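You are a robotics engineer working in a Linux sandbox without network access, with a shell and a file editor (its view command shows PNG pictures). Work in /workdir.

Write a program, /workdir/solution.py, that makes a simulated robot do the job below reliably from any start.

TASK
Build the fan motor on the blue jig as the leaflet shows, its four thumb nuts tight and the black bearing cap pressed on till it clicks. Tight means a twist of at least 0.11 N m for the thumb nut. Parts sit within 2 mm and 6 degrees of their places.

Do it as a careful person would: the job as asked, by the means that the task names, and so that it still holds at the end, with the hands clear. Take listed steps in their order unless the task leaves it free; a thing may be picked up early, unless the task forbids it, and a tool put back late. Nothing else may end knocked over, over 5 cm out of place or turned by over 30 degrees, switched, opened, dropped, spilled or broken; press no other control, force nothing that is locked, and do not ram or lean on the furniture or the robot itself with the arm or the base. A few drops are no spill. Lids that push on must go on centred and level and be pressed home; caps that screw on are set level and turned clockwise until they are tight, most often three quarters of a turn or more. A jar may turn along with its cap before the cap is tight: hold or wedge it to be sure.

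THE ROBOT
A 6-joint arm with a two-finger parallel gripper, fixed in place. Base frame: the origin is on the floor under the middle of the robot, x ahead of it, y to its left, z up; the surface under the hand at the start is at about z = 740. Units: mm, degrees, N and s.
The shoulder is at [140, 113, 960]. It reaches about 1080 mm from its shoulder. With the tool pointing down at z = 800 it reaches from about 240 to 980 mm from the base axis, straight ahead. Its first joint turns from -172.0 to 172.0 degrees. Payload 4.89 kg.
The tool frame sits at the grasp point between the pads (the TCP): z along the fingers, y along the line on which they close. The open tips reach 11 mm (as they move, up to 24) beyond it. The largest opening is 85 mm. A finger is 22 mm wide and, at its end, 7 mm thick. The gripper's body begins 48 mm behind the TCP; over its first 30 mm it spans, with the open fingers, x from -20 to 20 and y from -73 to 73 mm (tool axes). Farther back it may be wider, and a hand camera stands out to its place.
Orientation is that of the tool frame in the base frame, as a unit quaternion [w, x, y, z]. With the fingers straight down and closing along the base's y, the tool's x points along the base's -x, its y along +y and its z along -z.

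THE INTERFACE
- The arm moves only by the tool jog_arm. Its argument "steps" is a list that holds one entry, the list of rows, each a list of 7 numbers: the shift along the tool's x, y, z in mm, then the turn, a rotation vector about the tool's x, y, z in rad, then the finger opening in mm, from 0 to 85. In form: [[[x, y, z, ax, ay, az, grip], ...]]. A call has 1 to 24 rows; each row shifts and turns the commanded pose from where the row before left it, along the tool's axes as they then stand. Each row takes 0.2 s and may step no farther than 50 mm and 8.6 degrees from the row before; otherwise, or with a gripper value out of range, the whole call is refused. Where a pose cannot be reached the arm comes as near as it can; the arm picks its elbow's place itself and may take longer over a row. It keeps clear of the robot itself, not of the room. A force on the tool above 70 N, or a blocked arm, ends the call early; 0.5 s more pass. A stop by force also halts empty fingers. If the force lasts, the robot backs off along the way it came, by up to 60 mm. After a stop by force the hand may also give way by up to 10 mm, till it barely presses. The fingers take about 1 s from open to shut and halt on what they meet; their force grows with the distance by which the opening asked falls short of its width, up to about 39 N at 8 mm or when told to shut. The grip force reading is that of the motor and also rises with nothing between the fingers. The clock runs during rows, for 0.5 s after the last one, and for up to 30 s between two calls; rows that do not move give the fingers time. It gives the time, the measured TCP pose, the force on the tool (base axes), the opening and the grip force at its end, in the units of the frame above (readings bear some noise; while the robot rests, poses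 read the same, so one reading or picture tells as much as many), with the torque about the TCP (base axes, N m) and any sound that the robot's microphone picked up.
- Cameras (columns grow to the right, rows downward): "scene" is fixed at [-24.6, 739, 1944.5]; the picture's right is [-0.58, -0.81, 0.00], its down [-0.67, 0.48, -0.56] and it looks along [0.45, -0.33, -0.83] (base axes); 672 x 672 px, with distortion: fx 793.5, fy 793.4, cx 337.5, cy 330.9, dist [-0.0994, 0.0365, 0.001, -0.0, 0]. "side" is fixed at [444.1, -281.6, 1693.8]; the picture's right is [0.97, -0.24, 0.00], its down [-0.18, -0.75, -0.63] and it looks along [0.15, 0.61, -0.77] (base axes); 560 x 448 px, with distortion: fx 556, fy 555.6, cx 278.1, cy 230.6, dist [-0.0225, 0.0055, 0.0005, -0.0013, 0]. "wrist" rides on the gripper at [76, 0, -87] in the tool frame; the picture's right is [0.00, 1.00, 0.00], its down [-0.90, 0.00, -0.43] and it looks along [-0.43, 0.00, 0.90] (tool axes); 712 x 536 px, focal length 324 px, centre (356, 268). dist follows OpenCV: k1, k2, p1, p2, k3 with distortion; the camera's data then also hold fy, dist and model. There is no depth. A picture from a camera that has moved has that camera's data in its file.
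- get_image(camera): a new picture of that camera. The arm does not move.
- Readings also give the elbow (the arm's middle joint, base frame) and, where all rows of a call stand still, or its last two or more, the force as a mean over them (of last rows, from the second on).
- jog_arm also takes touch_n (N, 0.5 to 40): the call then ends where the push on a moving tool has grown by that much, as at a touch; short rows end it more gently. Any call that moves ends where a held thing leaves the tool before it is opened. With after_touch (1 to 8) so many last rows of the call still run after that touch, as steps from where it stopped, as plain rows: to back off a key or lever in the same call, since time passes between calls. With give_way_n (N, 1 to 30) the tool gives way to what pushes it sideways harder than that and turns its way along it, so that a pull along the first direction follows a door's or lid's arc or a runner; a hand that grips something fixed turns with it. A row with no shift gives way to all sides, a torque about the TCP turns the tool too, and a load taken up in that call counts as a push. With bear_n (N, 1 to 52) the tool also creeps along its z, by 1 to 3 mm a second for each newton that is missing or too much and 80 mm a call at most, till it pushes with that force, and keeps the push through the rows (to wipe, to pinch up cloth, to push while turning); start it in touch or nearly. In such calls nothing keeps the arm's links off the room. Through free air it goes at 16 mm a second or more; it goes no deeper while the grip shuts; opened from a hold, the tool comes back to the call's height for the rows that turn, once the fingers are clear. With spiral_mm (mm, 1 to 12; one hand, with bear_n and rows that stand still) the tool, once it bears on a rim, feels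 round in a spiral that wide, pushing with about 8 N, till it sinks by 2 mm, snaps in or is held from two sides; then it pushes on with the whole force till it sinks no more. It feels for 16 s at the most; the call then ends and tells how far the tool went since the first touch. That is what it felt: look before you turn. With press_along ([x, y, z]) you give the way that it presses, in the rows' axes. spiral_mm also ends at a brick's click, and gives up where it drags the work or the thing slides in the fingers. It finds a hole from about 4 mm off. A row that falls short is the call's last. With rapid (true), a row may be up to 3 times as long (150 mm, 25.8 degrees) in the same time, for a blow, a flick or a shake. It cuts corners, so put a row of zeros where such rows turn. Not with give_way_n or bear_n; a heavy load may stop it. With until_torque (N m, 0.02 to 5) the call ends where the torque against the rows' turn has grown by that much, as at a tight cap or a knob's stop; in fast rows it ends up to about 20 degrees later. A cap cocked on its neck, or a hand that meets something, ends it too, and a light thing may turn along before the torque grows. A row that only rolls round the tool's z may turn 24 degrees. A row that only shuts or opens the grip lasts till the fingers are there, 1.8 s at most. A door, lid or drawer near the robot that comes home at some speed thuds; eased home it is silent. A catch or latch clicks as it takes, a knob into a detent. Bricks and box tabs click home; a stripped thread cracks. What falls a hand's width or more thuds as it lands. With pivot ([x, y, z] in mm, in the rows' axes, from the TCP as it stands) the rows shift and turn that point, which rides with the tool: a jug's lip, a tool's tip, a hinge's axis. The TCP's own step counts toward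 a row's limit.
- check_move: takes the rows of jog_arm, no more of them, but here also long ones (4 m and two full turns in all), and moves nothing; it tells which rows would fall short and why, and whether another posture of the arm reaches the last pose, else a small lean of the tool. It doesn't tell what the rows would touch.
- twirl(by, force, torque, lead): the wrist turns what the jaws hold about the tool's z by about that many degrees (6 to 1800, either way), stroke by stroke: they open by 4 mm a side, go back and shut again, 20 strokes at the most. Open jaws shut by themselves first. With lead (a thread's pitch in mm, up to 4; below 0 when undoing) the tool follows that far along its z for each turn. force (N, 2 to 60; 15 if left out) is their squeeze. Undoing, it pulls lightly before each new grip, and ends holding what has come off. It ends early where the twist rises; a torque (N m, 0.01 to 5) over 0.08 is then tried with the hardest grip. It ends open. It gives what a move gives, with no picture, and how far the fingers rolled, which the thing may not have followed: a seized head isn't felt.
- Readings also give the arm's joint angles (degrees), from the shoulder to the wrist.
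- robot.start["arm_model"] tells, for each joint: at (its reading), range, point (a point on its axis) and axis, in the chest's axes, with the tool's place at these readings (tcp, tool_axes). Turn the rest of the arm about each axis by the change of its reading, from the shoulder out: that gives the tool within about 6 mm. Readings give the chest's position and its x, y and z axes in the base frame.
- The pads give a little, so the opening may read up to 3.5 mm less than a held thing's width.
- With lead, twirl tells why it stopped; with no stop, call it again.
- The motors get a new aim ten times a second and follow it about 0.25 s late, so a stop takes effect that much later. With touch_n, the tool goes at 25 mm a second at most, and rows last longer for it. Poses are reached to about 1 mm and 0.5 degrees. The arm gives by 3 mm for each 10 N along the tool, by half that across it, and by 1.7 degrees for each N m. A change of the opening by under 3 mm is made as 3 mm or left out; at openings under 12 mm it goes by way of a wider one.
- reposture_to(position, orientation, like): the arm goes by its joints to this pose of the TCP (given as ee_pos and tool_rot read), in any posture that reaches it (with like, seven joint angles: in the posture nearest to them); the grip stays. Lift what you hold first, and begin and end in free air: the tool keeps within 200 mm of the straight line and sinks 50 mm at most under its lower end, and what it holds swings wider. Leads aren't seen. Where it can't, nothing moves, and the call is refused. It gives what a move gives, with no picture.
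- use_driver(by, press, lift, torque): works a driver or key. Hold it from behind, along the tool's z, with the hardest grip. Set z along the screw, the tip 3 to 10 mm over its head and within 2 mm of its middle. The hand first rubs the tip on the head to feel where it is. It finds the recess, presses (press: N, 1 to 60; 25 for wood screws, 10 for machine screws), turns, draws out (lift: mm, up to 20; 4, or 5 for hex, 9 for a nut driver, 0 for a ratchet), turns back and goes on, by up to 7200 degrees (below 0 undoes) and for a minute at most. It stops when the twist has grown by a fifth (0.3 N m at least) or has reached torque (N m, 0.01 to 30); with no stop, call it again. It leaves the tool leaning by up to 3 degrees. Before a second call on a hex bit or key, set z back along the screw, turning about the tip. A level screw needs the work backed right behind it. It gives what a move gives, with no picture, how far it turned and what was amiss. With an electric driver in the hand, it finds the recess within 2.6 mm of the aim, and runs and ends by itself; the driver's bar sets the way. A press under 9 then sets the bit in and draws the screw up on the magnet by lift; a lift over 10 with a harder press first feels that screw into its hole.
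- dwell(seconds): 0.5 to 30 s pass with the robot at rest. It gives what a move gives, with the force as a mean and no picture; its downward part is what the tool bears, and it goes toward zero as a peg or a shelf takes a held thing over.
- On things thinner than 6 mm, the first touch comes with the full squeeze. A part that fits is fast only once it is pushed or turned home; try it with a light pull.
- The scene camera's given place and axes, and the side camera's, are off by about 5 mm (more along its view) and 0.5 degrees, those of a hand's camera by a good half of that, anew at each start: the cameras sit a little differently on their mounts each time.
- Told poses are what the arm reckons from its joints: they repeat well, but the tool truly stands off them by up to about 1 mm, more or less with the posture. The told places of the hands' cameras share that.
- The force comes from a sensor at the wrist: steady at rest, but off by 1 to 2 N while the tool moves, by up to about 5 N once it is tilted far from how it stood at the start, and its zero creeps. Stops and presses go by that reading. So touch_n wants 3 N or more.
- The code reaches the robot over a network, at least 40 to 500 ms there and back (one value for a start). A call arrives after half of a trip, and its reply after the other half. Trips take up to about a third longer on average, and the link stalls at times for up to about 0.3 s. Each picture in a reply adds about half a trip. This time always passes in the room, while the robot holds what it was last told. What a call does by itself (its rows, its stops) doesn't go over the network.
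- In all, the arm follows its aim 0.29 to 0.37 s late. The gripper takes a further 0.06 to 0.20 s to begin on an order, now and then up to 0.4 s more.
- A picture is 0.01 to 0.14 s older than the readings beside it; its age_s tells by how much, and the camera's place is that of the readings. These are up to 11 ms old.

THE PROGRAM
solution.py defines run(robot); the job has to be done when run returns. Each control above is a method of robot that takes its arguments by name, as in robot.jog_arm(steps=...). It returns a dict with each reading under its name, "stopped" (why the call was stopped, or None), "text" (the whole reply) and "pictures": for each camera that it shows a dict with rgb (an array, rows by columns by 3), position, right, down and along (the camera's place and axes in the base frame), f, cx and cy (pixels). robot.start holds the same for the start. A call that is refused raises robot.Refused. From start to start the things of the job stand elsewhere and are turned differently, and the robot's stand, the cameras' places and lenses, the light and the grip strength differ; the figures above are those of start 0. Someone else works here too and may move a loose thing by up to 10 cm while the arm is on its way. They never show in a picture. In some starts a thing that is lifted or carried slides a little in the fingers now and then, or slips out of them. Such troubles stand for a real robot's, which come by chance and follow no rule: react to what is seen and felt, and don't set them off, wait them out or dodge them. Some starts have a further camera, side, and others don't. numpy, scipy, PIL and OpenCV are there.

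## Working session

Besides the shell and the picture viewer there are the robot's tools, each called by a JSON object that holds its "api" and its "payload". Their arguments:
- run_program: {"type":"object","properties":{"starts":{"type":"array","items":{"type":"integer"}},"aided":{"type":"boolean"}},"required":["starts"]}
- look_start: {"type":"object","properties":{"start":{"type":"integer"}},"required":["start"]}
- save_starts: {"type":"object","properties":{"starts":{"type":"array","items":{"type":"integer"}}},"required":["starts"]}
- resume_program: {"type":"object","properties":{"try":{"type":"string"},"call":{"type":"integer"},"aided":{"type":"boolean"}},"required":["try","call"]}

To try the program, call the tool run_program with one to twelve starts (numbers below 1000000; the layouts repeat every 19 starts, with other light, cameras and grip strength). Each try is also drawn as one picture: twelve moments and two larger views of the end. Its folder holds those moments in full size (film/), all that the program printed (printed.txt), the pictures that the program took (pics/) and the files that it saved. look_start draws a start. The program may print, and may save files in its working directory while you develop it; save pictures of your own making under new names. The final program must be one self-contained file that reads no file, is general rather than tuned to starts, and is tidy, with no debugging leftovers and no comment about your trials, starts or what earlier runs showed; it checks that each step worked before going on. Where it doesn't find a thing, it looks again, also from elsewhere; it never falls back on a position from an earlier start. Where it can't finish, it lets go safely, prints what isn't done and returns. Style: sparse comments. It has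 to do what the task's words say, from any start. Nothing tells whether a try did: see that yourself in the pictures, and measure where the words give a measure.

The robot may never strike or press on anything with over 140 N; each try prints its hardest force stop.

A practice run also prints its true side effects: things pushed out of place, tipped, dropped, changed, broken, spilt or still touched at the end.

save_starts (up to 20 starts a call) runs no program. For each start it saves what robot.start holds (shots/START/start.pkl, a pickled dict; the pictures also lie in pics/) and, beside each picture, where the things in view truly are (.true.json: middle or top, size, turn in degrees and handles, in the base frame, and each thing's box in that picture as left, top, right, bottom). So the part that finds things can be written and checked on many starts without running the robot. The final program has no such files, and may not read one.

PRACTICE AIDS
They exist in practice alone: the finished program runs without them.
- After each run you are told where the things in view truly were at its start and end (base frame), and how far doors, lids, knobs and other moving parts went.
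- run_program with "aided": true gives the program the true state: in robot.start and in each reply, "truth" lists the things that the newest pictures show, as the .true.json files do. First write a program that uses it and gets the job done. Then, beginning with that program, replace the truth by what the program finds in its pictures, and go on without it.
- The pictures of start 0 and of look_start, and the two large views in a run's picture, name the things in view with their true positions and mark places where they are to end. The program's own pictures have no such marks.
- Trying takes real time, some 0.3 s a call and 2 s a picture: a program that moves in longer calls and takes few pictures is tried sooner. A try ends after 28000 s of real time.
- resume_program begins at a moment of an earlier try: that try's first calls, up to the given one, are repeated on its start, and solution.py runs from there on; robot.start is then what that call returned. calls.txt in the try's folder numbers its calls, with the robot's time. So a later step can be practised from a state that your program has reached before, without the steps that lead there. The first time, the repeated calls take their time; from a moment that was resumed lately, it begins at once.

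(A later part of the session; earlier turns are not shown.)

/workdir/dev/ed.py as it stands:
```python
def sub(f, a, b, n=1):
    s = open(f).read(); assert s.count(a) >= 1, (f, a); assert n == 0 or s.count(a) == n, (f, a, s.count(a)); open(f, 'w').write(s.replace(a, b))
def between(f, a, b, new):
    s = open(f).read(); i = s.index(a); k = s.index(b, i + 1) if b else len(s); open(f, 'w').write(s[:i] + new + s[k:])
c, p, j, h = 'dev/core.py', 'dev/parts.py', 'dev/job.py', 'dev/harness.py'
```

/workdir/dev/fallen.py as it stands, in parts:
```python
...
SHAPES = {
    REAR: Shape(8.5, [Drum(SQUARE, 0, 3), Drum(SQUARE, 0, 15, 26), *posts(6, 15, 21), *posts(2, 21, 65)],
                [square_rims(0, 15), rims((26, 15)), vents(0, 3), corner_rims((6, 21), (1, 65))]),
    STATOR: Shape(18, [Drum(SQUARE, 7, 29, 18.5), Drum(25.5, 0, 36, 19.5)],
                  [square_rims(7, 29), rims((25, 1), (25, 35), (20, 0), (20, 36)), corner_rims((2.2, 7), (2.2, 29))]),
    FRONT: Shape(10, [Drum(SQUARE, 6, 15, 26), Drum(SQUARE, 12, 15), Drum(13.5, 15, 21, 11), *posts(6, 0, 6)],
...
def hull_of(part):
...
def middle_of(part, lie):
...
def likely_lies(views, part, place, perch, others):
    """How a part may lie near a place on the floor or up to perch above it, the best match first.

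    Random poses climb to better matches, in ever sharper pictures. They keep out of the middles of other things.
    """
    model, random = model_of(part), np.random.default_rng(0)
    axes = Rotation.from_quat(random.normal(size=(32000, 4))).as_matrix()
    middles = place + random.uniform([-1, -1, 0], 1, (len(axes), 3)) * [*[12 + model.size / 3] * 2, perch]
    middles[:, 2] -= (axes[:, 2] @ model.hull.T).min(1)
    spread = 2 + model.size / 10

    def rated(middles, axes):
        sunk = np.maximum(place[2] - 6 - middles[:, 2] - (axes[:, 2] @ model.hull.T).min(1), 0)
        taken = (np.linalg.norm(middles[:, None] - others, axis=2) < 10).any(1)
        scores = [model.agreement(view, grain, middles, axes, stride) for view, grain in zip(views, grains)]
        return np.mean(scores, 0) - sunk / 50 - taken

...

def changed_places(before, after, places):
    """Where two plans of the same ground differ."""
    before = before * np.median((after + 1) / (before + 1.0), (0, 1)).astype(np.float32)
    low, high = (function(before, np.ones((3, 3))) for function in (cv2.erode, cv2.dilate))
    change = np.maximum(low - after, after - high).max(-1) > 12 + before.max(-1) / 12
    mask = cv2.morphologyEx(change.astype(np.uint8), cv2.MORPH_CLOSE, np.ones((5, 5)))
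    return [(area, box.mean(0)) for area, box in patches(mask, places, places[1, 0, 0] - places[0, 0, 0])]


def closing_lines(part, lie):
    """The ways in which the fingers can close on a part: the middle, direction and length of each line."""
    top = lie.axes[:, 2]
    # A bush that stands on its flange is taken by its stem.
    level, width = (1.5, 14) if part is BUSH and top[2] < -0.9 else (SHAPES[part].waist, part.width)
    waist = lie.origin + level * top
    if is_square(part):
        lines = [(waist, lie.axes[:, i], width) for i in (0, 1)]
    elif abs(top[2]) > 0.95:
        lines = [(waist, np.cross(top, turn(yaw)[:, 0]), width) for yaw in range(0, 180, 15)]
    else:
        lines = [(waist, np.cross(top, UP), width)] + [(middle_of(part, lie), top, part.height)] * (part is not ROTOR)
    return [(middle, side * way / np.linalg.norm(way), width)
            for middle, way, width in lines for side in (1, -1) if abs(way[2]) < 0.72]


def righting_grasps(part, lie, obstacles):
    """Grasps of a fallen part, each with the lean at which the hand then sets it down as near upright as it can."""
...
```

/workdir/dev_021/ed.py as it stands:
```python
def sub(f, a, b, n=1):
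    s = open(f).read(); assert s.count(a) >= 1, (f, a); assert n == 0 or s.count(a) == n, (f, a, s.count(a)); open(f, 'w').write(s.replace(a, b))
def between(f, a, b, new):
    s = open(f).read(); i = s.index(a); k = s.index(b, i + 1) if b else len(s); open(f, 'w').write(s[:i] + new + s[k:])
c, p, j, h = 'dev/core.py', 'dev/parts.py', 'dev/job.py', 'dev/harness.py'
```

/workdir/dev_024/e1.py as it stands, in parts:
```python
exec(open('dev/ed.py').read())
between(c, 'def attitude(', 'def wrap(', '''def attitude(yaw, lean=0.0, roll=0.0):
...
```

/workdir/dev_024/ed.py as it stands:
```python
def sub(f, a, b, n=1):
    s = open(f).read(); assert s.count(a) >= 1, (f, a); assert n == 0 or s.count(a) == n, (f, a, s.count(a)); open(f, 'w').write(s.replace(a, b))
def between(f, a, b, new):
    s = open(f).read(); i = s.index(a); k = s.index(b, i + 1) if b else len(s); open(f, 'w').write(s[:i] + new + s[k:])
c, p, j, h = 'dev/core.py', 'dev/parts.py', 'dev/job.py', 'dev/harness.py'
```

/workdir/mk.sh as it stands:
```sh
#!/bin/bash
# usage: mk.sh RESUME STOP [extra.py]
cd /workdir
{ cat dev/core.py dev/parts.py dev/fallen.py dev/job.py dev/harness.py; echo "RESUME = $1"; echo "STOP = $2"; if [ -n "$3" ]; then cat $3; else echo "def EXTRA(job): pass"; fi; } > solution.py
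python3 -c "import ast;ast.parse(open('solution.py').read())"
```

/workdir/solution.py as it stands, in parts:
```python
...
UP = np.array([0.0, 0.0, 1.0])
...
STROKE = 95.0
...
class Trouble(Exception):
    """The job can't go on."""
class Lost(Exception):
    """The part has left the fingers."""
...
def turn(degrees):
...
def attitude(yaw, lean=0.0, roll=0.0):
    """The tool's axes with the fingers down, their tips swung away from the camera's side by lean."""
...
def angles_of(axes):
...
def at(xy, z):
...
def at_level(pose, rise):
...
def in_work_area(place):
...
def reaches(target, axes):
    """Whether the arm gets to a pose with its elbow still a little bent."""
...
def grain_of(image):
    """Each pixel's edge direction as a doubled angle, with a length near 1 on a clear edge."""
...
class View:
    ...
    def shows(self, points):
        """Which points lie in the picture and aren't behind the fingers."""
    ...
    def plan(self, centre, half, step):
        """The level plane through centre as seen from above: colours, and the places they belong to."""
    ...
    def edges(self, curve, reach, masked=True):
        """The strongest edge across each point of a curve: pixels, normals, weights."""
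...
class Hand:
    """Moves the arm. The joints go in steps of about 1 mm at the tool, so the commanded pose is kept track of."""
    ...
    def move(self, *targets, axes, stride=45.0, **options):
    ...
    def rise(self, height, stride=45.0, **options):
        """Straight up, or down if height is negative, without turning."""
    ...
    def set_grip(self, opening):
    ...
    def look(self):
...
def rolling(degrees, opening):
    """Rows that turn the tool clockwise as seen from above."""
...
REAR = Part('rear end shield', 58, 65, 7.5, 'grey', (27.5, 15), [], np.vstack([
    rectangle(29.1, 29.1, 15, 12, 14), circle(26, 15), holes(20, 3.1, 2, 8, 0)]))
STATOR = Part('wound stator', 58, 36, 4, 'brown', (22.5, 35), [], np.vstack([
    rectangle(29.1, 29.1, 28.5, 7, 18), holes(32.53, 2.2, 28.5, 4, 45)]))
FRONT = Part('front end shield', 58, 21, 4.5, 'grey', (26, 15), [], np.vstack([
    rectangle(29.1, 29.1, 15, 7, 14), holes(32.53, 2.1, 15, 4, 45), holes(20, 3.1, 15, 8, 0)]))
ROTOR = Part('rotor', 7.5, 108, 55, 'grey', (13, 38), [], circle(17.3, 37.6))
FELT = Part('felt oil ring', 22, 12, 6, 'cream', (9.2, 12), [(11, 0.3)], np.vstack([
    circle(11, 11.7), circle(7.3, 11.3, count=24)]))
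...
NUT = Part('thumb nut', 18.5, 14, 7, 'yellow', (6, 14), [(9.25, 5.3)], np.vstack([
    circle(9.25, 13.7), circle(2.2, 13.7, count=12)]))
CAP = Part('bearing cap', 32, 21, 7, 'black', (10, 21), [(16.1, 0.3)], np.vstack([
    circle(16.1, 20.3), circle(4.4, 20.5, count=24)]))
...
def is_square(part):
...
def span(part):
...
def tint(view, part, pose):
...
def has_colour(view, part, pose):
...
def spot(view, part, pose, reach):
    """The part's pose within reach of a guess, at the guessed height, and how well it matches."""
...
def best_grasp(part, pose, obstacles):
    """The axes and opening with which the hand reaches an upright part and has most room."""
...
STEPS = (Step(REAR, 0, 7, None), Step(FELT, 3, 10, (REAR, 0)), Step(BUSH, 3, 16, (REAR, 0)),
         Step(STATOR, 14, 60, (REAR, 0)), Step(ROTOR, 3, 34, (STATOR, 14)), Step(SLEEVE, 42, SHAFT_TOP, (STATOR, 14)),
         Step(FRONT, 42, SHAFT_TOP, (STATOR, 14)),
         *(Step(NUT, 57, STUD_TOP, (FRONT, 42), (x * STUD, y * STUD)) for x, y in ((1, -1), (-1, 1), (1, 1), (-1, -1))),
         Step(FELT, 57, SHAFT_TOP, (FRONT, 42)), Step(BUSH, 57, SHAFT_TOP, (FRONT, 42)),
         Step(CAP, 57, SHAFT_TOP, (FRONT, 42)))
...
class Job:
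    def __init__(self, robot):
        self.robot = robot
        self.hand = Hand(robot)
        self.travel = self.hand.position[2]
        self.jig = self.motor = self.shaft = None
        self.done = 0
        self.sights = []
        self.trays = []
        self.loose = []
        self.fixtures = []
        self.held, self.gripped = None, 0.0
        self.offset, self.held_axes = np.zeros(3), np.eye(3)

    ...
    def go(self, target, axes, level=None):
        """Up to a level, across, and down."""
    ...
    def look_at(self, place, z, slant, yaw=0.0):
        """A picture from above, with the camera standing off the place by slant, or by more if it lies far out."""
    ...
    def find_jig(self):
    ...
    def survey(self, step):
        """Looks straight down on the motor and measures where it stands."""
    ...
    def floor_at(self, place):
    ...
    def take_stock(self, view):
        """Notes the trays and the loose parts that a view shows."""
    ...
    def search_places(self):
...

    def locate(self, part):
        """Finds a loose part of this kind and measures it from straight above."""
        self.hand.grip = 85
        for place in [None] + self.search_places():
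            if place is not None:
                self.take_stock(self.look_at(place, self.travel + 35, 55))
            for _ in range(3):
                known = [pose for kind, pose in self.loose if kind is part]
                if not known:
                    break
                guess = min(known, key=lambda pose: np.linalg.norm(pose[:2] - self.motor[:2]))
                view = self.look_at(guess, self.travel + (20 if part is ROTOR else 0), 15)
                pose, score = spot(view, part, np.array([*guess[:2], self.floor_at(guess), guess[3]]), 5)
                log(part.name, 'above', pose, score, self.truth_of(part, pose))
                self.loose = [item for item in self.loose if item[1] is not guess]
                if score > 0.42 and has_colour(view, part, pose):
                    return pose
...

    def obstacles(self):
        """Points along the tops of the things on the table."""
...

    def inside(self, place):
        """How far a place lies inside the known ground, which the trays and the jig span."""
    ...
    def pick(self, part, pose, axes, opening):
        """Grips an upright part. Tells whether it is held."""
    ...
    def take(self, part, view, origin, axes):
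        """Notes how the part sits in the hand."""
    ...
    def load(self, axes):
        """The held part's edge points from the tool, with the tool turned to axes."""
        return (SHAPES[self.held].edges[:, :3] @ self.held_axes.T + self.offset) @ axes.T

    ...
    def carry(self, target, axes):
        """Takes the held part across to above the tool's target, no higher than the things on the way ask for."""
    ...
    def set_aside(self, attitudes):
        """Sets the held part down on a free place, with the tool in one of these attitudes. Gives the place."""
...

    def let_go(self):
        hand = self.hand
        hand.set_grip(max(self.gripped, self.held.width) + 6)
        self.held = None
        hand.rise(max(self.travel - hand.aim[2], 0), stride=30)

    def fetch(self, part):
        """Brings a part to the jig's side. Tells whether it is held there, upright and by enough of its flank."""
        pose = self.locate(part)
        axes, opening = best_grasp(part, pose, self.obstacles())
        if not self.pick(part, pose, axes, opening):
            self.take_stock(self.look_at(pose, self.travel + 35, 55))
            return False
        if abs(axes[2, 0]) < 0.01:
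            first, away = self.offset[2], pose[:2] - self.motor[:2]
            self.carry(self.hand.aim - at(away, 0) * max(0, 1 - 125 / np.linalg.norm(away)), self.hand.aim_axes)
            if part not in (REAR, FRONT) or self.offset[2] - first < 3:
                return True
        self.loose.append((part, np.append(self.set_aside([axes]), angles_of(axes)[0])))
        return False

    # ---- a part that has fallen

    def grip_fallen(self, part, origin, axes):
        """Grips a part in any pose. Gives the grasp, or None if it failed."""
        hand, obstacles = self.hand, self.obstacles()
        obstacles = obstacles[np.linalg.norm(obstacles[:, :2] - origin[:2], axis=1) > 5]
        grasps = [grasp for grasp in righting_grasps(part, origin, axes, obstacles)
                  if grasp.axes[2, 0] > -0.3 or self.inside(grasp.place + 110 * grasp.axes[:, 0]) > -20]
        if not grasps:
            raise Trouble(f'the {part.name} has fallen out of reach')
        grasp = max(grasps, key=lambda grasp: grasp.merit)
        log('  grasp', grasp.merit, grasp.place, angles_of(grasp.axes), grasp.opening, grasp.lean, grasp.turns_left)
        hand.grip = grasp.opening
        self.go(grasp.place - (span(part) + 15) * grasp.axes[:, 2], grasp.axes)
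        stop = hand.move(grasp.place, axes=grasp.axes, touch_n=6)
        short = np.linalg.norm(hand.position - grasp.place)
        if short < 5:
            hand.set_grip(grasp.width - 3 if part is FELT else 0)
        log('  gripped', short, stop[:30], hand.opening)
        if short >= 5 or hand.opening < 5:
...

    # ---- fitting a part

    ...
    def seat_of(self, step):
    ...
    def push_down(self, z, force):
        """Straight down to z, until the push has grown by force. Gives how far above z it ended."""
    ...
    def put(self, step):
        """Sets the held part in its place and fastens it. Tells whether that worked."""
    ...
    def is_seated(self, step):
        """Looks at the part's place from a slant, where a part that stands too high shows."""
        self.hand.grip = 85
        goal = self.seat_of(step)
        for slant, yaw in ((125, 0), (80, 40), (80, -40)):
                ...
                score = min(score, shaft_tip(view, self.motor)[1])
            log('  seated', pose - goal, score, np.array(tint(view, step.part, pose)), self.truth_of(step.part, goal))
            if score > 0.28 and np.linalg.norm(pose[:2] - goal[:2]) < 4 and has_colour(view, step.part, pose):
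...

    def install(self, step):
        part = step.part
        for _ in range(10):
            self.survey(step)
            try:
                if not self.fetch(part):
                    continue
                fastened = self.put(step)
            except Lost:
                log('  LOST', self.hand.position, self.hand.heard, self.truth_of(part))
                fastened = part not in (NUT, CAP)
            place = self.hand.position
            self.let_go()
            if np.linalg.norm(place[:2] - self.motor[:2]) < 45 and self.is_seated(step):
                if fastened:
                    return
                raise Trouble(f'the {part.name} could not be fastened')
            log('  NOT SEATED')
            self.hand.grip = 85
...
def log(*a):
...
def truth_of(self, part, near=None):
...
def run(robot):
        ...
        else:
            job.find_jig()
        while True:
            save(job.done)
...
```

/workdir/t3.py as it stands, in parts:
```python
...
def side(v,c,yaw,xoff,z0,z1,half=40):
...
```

View /workdir/m.png

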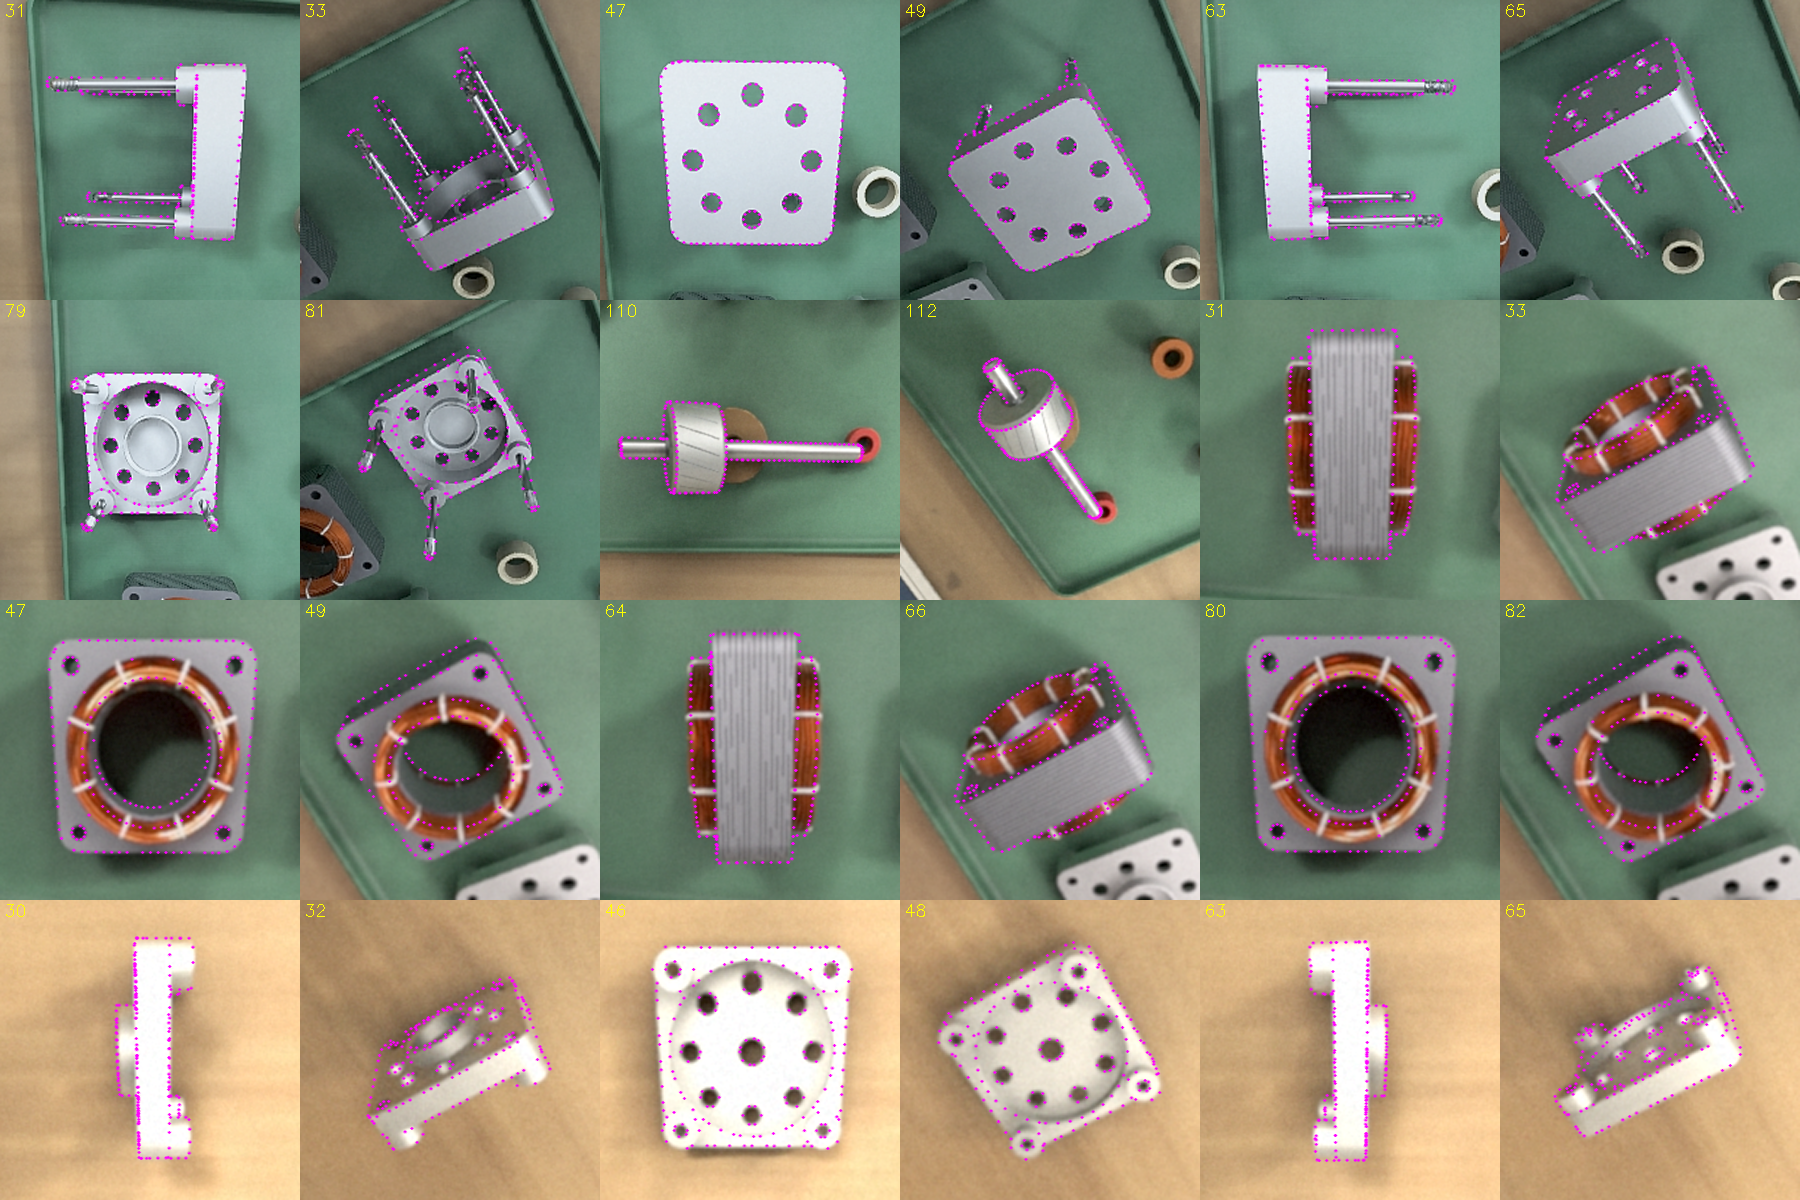

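```bash
cd /workdir; python3 - <<'E'
exec(open('dev/ed.py').read())
f='dev/fallen.py'
sub(f,"taken = (np.linalg.norm(middles[:, None] - others, axis=2) < 10).any(1)",
 "taken = (np.linalg.norm(middles[:, None] - others[:, :3], axis=2) < others[:, 3]).any(1)")
sub(f,"They keep out of the middles of other things.","They keep out of the others (middle, radius).")
between(f,"def changed_places","def closing_lines",'''def ground_plan(view, z):
    colours, places = view.plan(at(view.eye - 60 * view.tool_axes[:, 0], z), 280, 1.5)
    return np.uint8(colours * view.shows(places)[..., None]), places


def changed_places(before, after, places, least):
    """Where two plans of the same ground differ over an area, first those where something has come to lie."""
    both = cv2.erode(np.minimum(before, after).max(-1), np.ones((5, 5))) > 0
    before, after = np.float32(before), np.float32(after)
    before *= np.median((after[both] + 1) / (before[both] + 1), 0)
    low, high = (function(before, np.ones((3, 3))) for function in (cv2.erode, cv2.dilate))
    change = both & (np.maximum(low - after, after - high).max(-1) > 10 + before.max(-1) / 12)
    count, labels = cv2.connectedComponents(cv2.dilate(np.uint8(change), np.ones((5, 5))))
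    gain = np.linalg.norm(grain_of(after), axis=2) - np.linalg.norm(grain_of(before), axis=2)
    found = [(-gain[labels == i].sum(), *places[change & (labels == i)].mean(0)[:2])
             for i in range(1, count) if (change & (labels == i)).sum() * 1.5 ** 2 > least]
    return [np.array(place) for _, *place in sorted(found)]


''')
sub(j,"(SHAPES[self.held].edges[:, :3] @ self.held_axes.T","(hull_of(self.held) @ self.held_axes.T")
sub(j,"        self.fixtures = []\n","        self.fixtures = []\n        self.memories = {}\n")
sub(j,"np.array(tint(view, step.part, pose)), ","")
# stock and locate
between(j,"    def locate(","    def obstacles",'''    def remember(self, name, view):
        self.memories[name] = self.hand.aim, self.hand.aim_axes, ground_plan(view, self.table + 12)[0]

    def find_trays(self):
        for place in self.search_places():
            known = len(self.trays)
            if known < 2:
                view = self.look_at(place, self.travel + 35, 55)
                self.take_stock(view)
                if len(self.trays) > known:
                    self.remember(f'tray {known}', view)

    def locate(self, part):
        """Finds an upright loose part of this kind and measures it from straight above."""
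        for place in [None] + self.search_places():
            if place is not None:
                self.take_stock(self.look_at(place, self.travel + 35, 55))
            for _ in range(3):
                known = [pose for kind, pose in self.loose if kind is part]
                if not known:
                    break
                guess = min(known, key=lambda pose: np.linalg.norm(pose[:2] - self.motor[:2]))
                view = self.look_at(guess, self.travel + (20 if part is ROTOR else 0), 15)
                pose, score = spot(view, part, np.array([*guess[:2], self.floor_at(guess), guess[3]]), 5)
                log(part.name, 'above', pose, score, self.truth_of(part, pose))
                if score > 0.42 and has_colour(view, part, pose):
                    self.remember('part', view)
                    self.forget(guess, 1)
                    return pose
                self.take_stock(view)
                self.forget(guess, 3)
        return None

    def forget(self, place, radius):
        self.loose = [(part, pose) for part, pose in self.loose if np.linalg.norm(pose[:2] - place[:2]) > radius]

''')
between(j,"    def let_go(","    # ---- fitting a part",'''    def let_go(self):
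        hand = self.hand
        if self.held:
            hand.set_grip(max(self.gripped, self.held.width) + 6)
        self.held = None
        hand.rise(max(self.travel - hand.aim[2], 0), stride=30)
        hand.grip = 85

    def fetch(self, step):
        """Brings a part to the jig's side. Tells whether it is held there, upright and by enough of its flank."""
        part = step.part
        self.remember('motor', self.survey(step))
        for _ in range(3):
            pose = self.locate(part)
            if pose is None:
                raise Lost()
            axes, opening = best_grasp(part, pose, self.obstacles())
            if self.pick(part, pose, axes, opening):
                break
            self.let_go()
            self.take_stock(self.look_at(pose, self.travel + 35, 55))
        else:
            raise Lost()
        if abs(axes[2, 0]) < 0.01:
            first, away = self.offset[2], pose[:2] - self.motor[:2]
            self.carry(self.hand.aim - at(away, 0) * max(0, 1 - 125 / np.linalg.norm(away)), self.hand.aim_axes)
            if part not in (REAR, FRONT) or self.offset[2] - first < 3:
                return True
        self.loose.append((part, np.append(self.set_aside([axes]), angles_of(axes)[0])))
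        return False

    # ---- a part that has fallen

    def inspect(self, part, place):
        """How a part lies near a place, as seen from three sides, or None if it isn't there."""
        on_motor = self.done and np.linalg.norm(place[:2] - self.motor[:2]) < 55
        z = self.travel + (0 if on_motor or part.height > 50 else -30)
        views = [self.look_at(place, z, slant, yaw) for slant, yaw in ((15, 0), (90, 60), (90, -60))]
        fitted = [at_level(self.seat_of(step), step.part.height / 2) for step in STEPS[:self.done]]
        others = [(*pose[:2], pose[2] + min(kind.height / 2, 28), 0.7 * span(kind)) for kind, pose in self.loose]
        others = np.reshape(others + [(*pose[:3], 4) for pose in fitted], (-1, 4))
        floor = at(place, self.floor_at(place))
        lies = likely_lies(views, part, floor, 8 if not on_motor else 70, others)
        log('  inspect', place, lies[0][0], middle_of(part, lies[0][1]), lies[0][1].axes[:, 2], self.truth_of(part, floor))
        for score, lie in lies:
            coloured = sum(has_colour(view, part, lie.origin - 2 * lie.axes[:, 2], lie.axes) for view in views)
            if score > (0.28 if part is STATOR else 0.36 if is_square(part) else 0.42) and coloured >= 2:
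                self.take_stock(views[0])
                self.forget(middle_of(part, lie), 10)
                log('  lies', score, middle_of(part, lie), lie.axes[:, 2])
                return lie
        return None

    def find_fallen(self, part, near):
        """Goes back to where earlier pictures were taken, and inspects what has changed since."""
        memories = sorted(self.memories.items(),
                          key=lambda item: np.linalg.norm(item[1][0][:2] - near[:2]) + 200 * ('tray' in item[0]))
        inspected = []
        for name, (aim, axes, before) in memories:
            self.go(aim, axes)
            changes = changed_places(before, *ground_plan(self.hand.look(), self.table + 12), span(part) ** 2 / 2)
            log('  changes', name, np.array(changes).round())
            for place in changes[:3]:
                if in_work_area(place) and all(np.linalg.norm(place - other) > 10 for other in inspected):
                    inspected.append(place)
                    lie = self.inspect(part, place)
                    if lie:
                        return lie
        return None

    def grip_fallen(self, part, lie, failed):
        """Grips a part in any pose, and otherwise than in the failed grasps. Gives the grasp."""
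        hand, obstacles = self.hand, self.obstacles()
        obstacles = obstacles[np.linalg.norm(obstacles[:, :2] - middle_of(part, lie)[:2], axis=1) > 3]
        grasps = [grasp for grasp in righting_grasps(part, lie, obstacles)
                  if grasp.axes[2, 0] > -0.3 or self.inside(grasp.place + 110 * grasp.axes[:, 0]) > -60]
        if not grasps:
            raise Trouble(f'the {part.name} has fallen out of reach')
        grasp = max(grasps, key=lambda new: new.merit - sum(
            3 + 3 * (new.opening >= old.opening) for old in failed if np.linalg.norm(new.axes - old.axes) < 0.5))
        log('  grasp', grasp.merit, grasp.place, angles_of(grasp.axes), grasp.opening, grasp.lean, grasp.turns_left)
        hand.grip = grasp.opening
        start = grasp.place - (span(part) + 15) * grasp.axes[:, 2]
        self.go(start, grasp.axes)
        stop = hand.move(grasp.place, axes=grasp.axes, touch_n=6)
        short = np.linalg.norm(hand.position - grasp.place)
        if short < 5:
            hand.set_grip(grasp.width - 3 if part is FELT else 0)
        log('  gripped', short, stop[:30], hand.opening)
        if short < 5 and hand.opening > 0.6 * grasp.width:
            self.take(part, hand.look(), *lie)
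        else:
            hand.set_grip(grasp.opening)
            hand.move(start, axes=grasp.axes)
            self.let_go()
            failed.append(grasp)
        return grasp

    def stand_rotor(self, step, lean):
        """Stands the rotor in the stator as it is held, which may be from the side."""
        seat = self.seat_of(step)[:3]
        choices = [attitude(yaw, lean) for yaw in (90, -90, 0)]
        axes = next((axes for axes in choices if reaches(seat + 100 * UP - axes @ self.offset, axes)), choices[-1])
        goal = seat - axes @ self.offset
        self.carry(goal, axes)
        for attempt in range(9):
            miss = turn(135 * attempt)[:, 0] * (0 if not attempt else 1.5 if attempt < 5 else 3)
            self.hand.move(goal + miss + (step.entry + 5) * UP, axes=axes, stride=20)
            short = self.push_down(goal[2], 8)
            log('  stand rotor', miss, short, self.hand.force, self.truth_of(ROTOR))
            if short < 12:
                break
            self.hand.rise(step.entry + 5 - short)
        self.let_go()

    def rescue(self, step, near):
        """Finds a fallen part and stands it upright, a quarter turn at a time. Tells whether it is in its seat."""
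        hand, part = self.hand, step.part
        lie, failed = self.find_fallen(part, near), []
        for _ in range(12):
            if lie is None:
                return False
            place = middle_of(part, lie)
            if (lie.axes[2, 2] > 0.995 and abs(lie.origin[2] - self.floor_at(place)) < 3
                    and np.linalg.norm(place[:2] - self.motor[:2]) > 45):
                self.loose.append((part, np.append(lie.origin, np.degrees(np.arctan2(*lie.axes[1::-1, 0])))))
                return False
            try:
                grasp = self.grip_fallen(part, lie, failed)
                if self.held and part in (NUT, CAP) and hand.rise(6, touch_n=4):
                    raise Trouble(f'the {part.name} is stuck without being fast')
                if self.held is ROTOR and not grasp.turns_left:
                    self.stand_rotor(step, grasp.lean)
                    if self.is_seated(step):
                        return True
                    place = self.motor
                elif self.held:
                    yaws = (90, -90, hand.yaw) if grasp.lean > -20 else (90, -90)
                    place = self.set_aside([attitude(yaw, grasp.lean) for yaw in yaws])
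            except Lost:
                log('  LOST again', hand.position, self.truth_of(part))
                place = hand.position
                self.let_go()
            lie = self.inspect(part, place) or self.find_fallen(part, place)
        raise Trouble(f'the {part.name} could not be stood up again')

''')
sub(j,"        self.hand.grip = 85\n        goal = self.seat_of(step)","        goal = self.seat_of(step)")
between(j,"    def install(",None,'''    def install(self, step):
        part = step.part
        for _ in range(8):
            try:
                if not self.fetch(step):
                    continue
                fastened = self.put(step)
            except Lost:
                log('  LOST', self.hand.position, self.hand.heard, self.truth_of(part))
                fastened = part not in (NUT, CAP)
            place = self.hand.position
            self.let_go()
            if fastened and np.linalg.norm(place[:2] - self.motor[:2]) < 45 and self.is_seated(step):
                return
            if self.rescue(step, place):
                return
        raise Trouble(f'the {part.name} could not be fitted')
''')
sub(h,"            job.find_jig()\n","            job.find_jig(); job.find_trays()\n")
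E
cat > dev/drops.py <<'E'
def EXTRA(job): pass
def quick(self, step, square):
    self.hand.jog(rolling(STROKE, 0))
    return True
Job.tighten = quick
_install, _jog = Job.install, Hand.jog
def install(self, step):
    key = int(abs(self.robot.start['pictures']['scene']['position'][0]) * 1000)
    rng = np.random.default_rng([key, self.done, SALT])
    self.hand.drop_at = rng.uniform(*WHERE) if self.done in DROPS(key, rng) else None
    self.hand.job = None
    if self.hand.drop_at is not None: log('  WILL DROP', step.part.name, self.hand.drop_at)
    return _install(self, step)
def jog(self, rows, **options):
    job = JOB
    if getattr(self, 'drop_at', None) is not None and job.held and not options and len(rows) > 1:
        aim, axes = self.aim, self.aim_axes
        if not hasattr(self, 'd0') or self.d0 is None: self.d0 = np.linalg.norm(aim[:2] - job.motor[:2])
        for i, row in enumerate(rows):
            aim = aim + axes @ row[:3]; axes = axes @ Rotation.from_rotvec(row[3:6]).as_matrix()
            d = np.linalg.norm(aim[:2] - job.motor[:2])
            if d < self.d0 - 1 and d < self.drop_at * self.d0 + 35:
                self.drop_at = self.d0 = None
                w = job.gripped + 14
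                _jog(self, rows[:i] + [[*r[:6], w] for r in rows[i:i + 3]] + [[0] * 6 + [w]] * 2)
                _jog(self, [[0] * 7])
                log('  DROPPED', self.position)
                return 'left the tool'
    return _jog(self, rows, **options)
Job.install, Hand.jog = install, jog
SALT = 0
WHERE = (0.05, 0.8)
DROPS = lambda key, rng: (0, 1, 2, 3, 4, 5, 6)
E
./mk.sh None 7 dev/drops.py; python3 -c "
exec(open('solution.py').read().replace(\"open('log.txt', 'w')\", 'None'))"; df -h /workdir | tail -1
```

```text
/dev/vda        252G  5.2G   76G   7% /
```

{"api": "run_program", "payload": {"starts": [6,3,9,17], "aided": true}}

```text
start 6: the program ran to its end; ended at 1191 s after 681 calls; force stops 0; side effects: none; picture: runs/025_start6/film.png
truly, at the start (base frame, mm): motor jig middle [720.0, 215.0, 752.0], turned -90.0 degrees; rear end shield middle [632.0, 410.0, 776.0], turned -93.0 degrees; wound stator middle [739.0, 404.0, 762.0], turned -93.0 degrees; rotor middle [756.0, -49.0, 798.0], turned -89.0 degrees; spacer sleeve middle [755.0, 13.0, 749.0], turned -89.0 degrees; front end shield middle [745.0, 500.0, 754.0], turned -93.0 degrees; felt oil ring middle [617.0, 531.0, 750.0], turned -93.0 degrees; bronze bush middle [689.0, 12.0, 753.0], turned -89.0 degrees; felt oil ring middle [658.0, 481.0, 750.0], turned -93.0 degrees; bronze bush middle [690.0, -50.0, 753.0], turned -89.0 degrees; bearing cap middle [757.0, -111.0, 754.0], turned -89.0 degrees; thumb nut middle [623.0, 11.0, 751.0], turned -89.0 degrees; thumb nut middle [624.0, -51.0, 751.0], turned -89.0 degrees; thumb nut middle [625.0, -113.0, 751.0], turned -89.0 degrees; thumb nut middle [691.0, -112.0, 751.0], turned -89.0 degrees; rotor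 tray middle [690.0, -50.0, 751.0], turned -89.0 degrees
truly, at the end (base frame, mm): motor jig middle [720.0, 215.0, 752.0], turned -90.0 degrees; rear end shield middle [720.0, 215.0, 790.0], turned -90.0 degrees; wound stator middle [720.0, 215.0, 790.0], turned 91.0 degrees; rotor middle [720.0, 214.0, 815.0], turned 63.0 degrees; spacer sleeve middle [709.0, 69.0, 745.0], turned 123.0 degrees; front end shield middle [745.0, 500.0, 754.0], turned -93.0 degrees; felt oil ring middle [617.0, 531.0, 750.0], turned -93.0 degrees; bronze bush middle [690.0, -50.0, 753.0], turned -89.0 degrees; bearing cap middle [757.0, -111.0, 754.0], turned -89.0 degrees; thumb nut middle [623.0, 11.0, 751.0], turned -89.0 degrees; thumb nut middle [624.0, -51.0, 751.0], turned -89.0 degrees; thumb nut middle [625.0, -113.0, 751.0], turned -89.0 degrees; thumb nut middle [691.0, -112.0, 751.0], turned -89.0 degrees; rotor tray middle [690.0, -50.0, 751.0], turned -89.0 degrees; motor leaflet middle [1032.0, 244.0, 873.0], turned -89.0 degrees; motor casting tray middle [688.0, 455.0, 746.0], turned -93.0 degrees
FAIL 5 Trouble('the spacer sleeve could not be fitted')

start 3: the program ran to its end; ended at 941 s after 570 calls; force stops 0; side effects: none; picture: runs/025_start3/film.png
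truly, at the start (base frame, mm): motor jig middle [670.0, 215.0, 752.0], turned -90.0 degrees; rear end shield middle [579.0, 426.0, 776.0], turned -95.0 degrees; wound stator middle [686.0, 417.0, 762.0], turned -95.0 degrees; rotor middle [706.0, -30.0, 798.0], turned -90.0 degrees; spacer sleeve middle [706.0, 32.0, 749.0], turned -90.0 degrees; front end shield middle [694.0, 513.0, 754.0], turned -95.0 degrees; felt oil ring middle [566.0, 547.0, 750.0], turned -95.0 degrees; bronze bush middle [640.0, 32.0, 753.0], turned -90.0 degrees; felt oil ring middle [606.0, 496.0, 750.0], turned -95.0 degrees; bronze bush middle [640.0, -30.0, 753.0], turned -90.0 degrees; bearing cap middle [706.0, -92.0, 754.0], turned -90.0 degrees; thumb nut middle [574.0, 32.0, 751.0], turned -90.0 degrees; thumb nut middle [574.0, -30.0, 751.0], turned -90.0 degrees; thumb nut middle [574.0, -92.0, 751.0], turned -90.0 degrees; thumb nut middle [640.0, -92.0, 751.0], turned -90.0 degrees; motor casting tray middle [636.0, 469.0, 746.0], turned -95.0 degrees
truly, at the end (base frame, mm): motor jig middle [670.0, 215.0, 752.0], turned -90.0 degrees; rear end shield middle [670.0, 215.0, 790.0], turned 90.0 degrees; wound stator middle [670.0, 214.0, 790.0], turned -180.0 degrees; rotor middle [670.0, 215.0, 815.0], turned 111.0 degrees; spacer sleeve middle [670.0, 214.0, 806.0], turned 105.0 degrees; front end shield middle [671.0, 214.0, 810.0], turned -90.0 degrees; felt oil ring middle [566.0, 547.0, 750.0], turned -95.0 degrees; bronze bush middle [671.0, 215.0, 770.0], turned -70.0 degrees; felt oil ring middle [670.0, 215.0, 767.0], turned -180.0 degrees; bronze bush middle [640.0, -30.0, 753.0], turned -90.0 degrees; bearing cap middle [706.0, -92.0, 754.0], turned -90.0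 degrees; thumb nut middle [574.0, 32.0, 751.0], turned -90.0 degrees; thumb nut middle [574.0, -30.0, 751.0], turned -90.0 degrees; thumb nut middle [574.0, -92.0, 751.0], turned -90.0 degrees; thumb nut middle [640.0, -92.0, 751.0], turned -90.0 degrees; rotor tray middle [640.0, -30.0, 751.0], turned -90.0 degrees
OK 7

start 9: the program ran to its end; ended at 156 s after 103 calls; force stops 0; side effects: mo rear is still touched; picture: runs/025_start9/film.png
truly, at the start (base frame, mm): motor jig middle [770.0, 165.0, 752.0], turned -90.0 degrees; rear end shield middle [688.0, 348.0, 776.0], turned -88.0 degrees; wound stator middle [796.0, 352.0, 762.0], turned -88.0 degrees; rotor middle [806.0, -80.0, 798.0], turned -90.0 degrees; spacer sleeve middle [806.0, -18.0, 749.0], turned -90.0 degrees; front end shield middle [793.0, 448.0, 754.0], turned -88.0 degrees; felt oil ring middle [662.0, 467.0, 750.0], turned -88.0 degrees; bronze bush middle [740.0, -18.0, 753.0], turned -90.0 degrees; felt oil ring middle [708.0, 421.0, 750.0], turned -88.0 degrees; bronze bush middle [740.0, -80.0, 753.0], turned -90.0 degrees; bearing cap middle [806.0, -142.0, 754.0], turned -90.0 degrees; thumb nut middle [674.0, -18.0, 751.0], turned -90.0 degrees; thumb nut middle [674.0, -80.0, 751.0], turned -90.0 degrees; thumb nut middle [674.0, -142.0, 751.0], turned -90.0 degrees; thumb nut middle [740.0, -142.0, 751.0], turned -90.0 degrees
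truly, at the end (base frame, mm): motor jig middle [771.0, 152.0, 752.0], turned -88.0 degrees; rear end shield middle [769.0, 161.0, 809.0], turned -88.0 degrees; wound stator middle [796.0, 352.0, 762.0], turned -88.0 degrees; rotor middle [806.0, -80.0, 798.0], turned -90.0 degrees; spacer sleeve middle [806.0, -18.0, 749.0], turned -90.0 degrees; front end shield middle [793.0, 448.0, 754.0], turned -88.0 degrees; felt oil ring middle [662.0, 467.0, 750.0], turned -88.0 degrees; bronze bush middle [740.0, -18.0, 753.0], turned -90.0 degrees; felt oil ring middle [708.0, 421.0, 750.0], turned -88.0 degrees; bronze bush middle [740.0, -80.0, 753.0], turned -90.0 degrees; bearing cap middle [806.0, -142.0, 754.0], turned -90.0 degrees; thumb nut middle [674.0, -18.0, 751.0], turned -90.0 degrees; thumb nut middle [674.0, -80.0, 751.0], turned -90.0 degrees; thumb nut middle [674.0, -142.0, 751.0], turned -90.0 degrees; thumb nut middle [740.0, -142.0, 751.0], turned -90.0 degrees; motor casting tray middle [741.0, 398.0, 746.0], turned -88.0 degrees
FAIL 0 Trouble('the rear end shield would not go into its place')

start 17: the program ran to its end; ended at 1513 s after 810 calls; force stops 0; side effects: none; picture: runs/025_start17/film.png
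truly, at the start (base frame, mm): motor jig middle [620.0, 215.0, 752.0], turned -90.0 degrees; rear end shield middle [520.0, 431.0, 776.0], turned -95.0 degrees; wound stator middle [627.0, 422.0, 762.0], turned -95.0 degrees; rotor middle [656.0, -30.0, 798.0], turned -90.0 degrees; spacer sleeve middle [656.0, 32.0, 749.0], turned -90.0 degrees; front end shield middle [636.0, 517.0, 754.0], turned -95.0 degrees; felt oil ring middle [509.0, 553.0, 750.0], turned -95.0 degrees; bronze bush middle [590.0, 32.0, 753.0], turned -90.0 degrees; felt oil ring middle [548.0, 501.0, 750.0], turned -95.0 degrees; bronze bush middle [590.0, -30.0, 753.0], turned -90.0 degrees; bearing cap middle [656.0, -92.0, 754.0], turned -90.0 degrees; thumb nut middle [524.0, 32.0, 751.0], turned -90.0 degrees; thumb nut middle [524.0, -30.0, 751.0], turned -90.0 degrees; thumb nut middle [524.0, -92.0, 751.0], turned -90.0 degrees; thumb nut middle [590.0, -92.0, 751.0], turned -90.0 degrees; motor casting tray middle [578.0, 474.0, 746.0], turned -95.0 degrees
truly, at the end (base frame, mm): motor jig middle [620.0, 218.0, 752.0], turned -88.0 degrees; rear end shield middle [620.0, 218.0, 790.0], turned -88.0 degrees; wound stator middle [620.0, 217.0, 790.0], turned -88.0 degrees; rotor middle [620.0, 217.0, 815.0], turned 37.0 degrees; spacer sleeve middle [620.0, 217.0, 806.0], turned -68.0 degrees; front end shield middle [620.0, 217.0, 810.0], turned 92.0 degrees; felt oil ring middle [509.0, 553.0, 750.0], turned -95.0 degrees; bronze bush middle [620.0, 217.0, 770.0], turned 31.0 degrees; felt oil ring middle [620.0, 217.0, 767.0], turned -89.0 degrees; bronze bush middle [571.0, 18.0, 752.0], turned -109.0 degrees; bearing cap middle [643.0, -5.0, 754.0], turned -91.0 degrees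; thumb nut middle [501.0, 91.0, 751.0], turned -89.0 degrees; thumb nut middle [505.0, -1.0, 751.0], turned 106.0 degrees; thumb nut middle [505.0, -27.0, 751.0], turned -88.0 degrees; thumb nut middle [568.0, -39.0, 753.0], turned -16.0 degrees; rotor tray middle [568.0, 29.0, 751.0], turned -88.0 degrees
OK 7
```

```bash
cd /workdir; cat > dev/lg.sh <<'E'
#!/bin/bash
# lg.sh run pattern-to-exclude
sed 's/<[0-9]*>//g' /workdir/runs/$1/log.txt | grep -v -E "^  (motor|jig|in hand|start|stock|carry at|shaft|down|HEARD)|^jig" | cut -c1-${2:-170}
E
chmod +x dev/lg.sh; dev/lg.sh 025_start9 | head -50
```

```text
--- step 0 call 16 t 30.6
  WILL DROP rear end shield 0.28
rear end shield above [689.78 347.08 744.05   2.12] 0.93 [true [688.0, 348.0] foot -13.8 yaw -88.0 tilt 0]
  gripped 58.1 43.7 [-0.42  0.26 26.67] 0.6
  DROPPED [760.5 190.5 806.2]
  go stop left the tool [-9.82 27.44  2.78]
  LOST [760.5 190.5 806.2]  [true [743.0, 222.0] foot 0.2 yaw -111.0 tilt 1]
  seated [0.39 1.3  0.   2.08] 0.09 [true [743.0, 223.0] foot 0.2 yaw -111.0 tilt 0]
  seated [-2.57 -1.86  0.    1.63] 0.13 [true [743.0, 223.0] foot 0.2 yaw -111.0 tilt 0]
  seated [-2.27 -1.54  0.    2.61] 0.18 [true [743.0, 223.0] foot 0.2 yaw -111.0 tilt 0]
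  changes motor [[753. 239.]
 [773.  87.]]
  inspect [753.24 239.12] 0.79 [743.84 221.25 791.6 ] [ 0. -0.  1.] [true [743.0, 223.0] foot 0.2 yaw -111.0 tilt 0]
  lies 0.79 [743.84 221.25 791.6 ] [ 0. -0.  1.]
rear end shield above [743.67 221.18 757.75 -20.95] 0.9 [true [743.0, 223.0] foot 0.2 yaw -111.0 tilt 0]
  gripped 58.1 43.4 [-0.23  0.09 26.4 ] 0.48
  lowered [ 0.37 -0.35  6.04] [ 0.5 -0.5  0.9]
  pushed [ 0.27 -0.45  5.94] [ 0.4 -0.9  1.2]
  spiral [-0.73  1.95  6.14] [ 0.2 -0.5  4.4] 
Traceback (most recent call last):
  File "solution.py", line 1528, in run
    job.install(STEPS[job.done]); job.done += 1
    ~~~~~~~~~~~^^^^^^^^^^^^^^^^^
  File "solution.py", line 1549, in install
    return _install(self, step)
  File "solution.py", line 1461, in install
    fastened = self.put(step)
  File "solution.py", line 1397, in put
    raise Trouble(f'the {part.name} would not go into its place')
<run_path>.Trouble: the rear end shield would not go into its place
```

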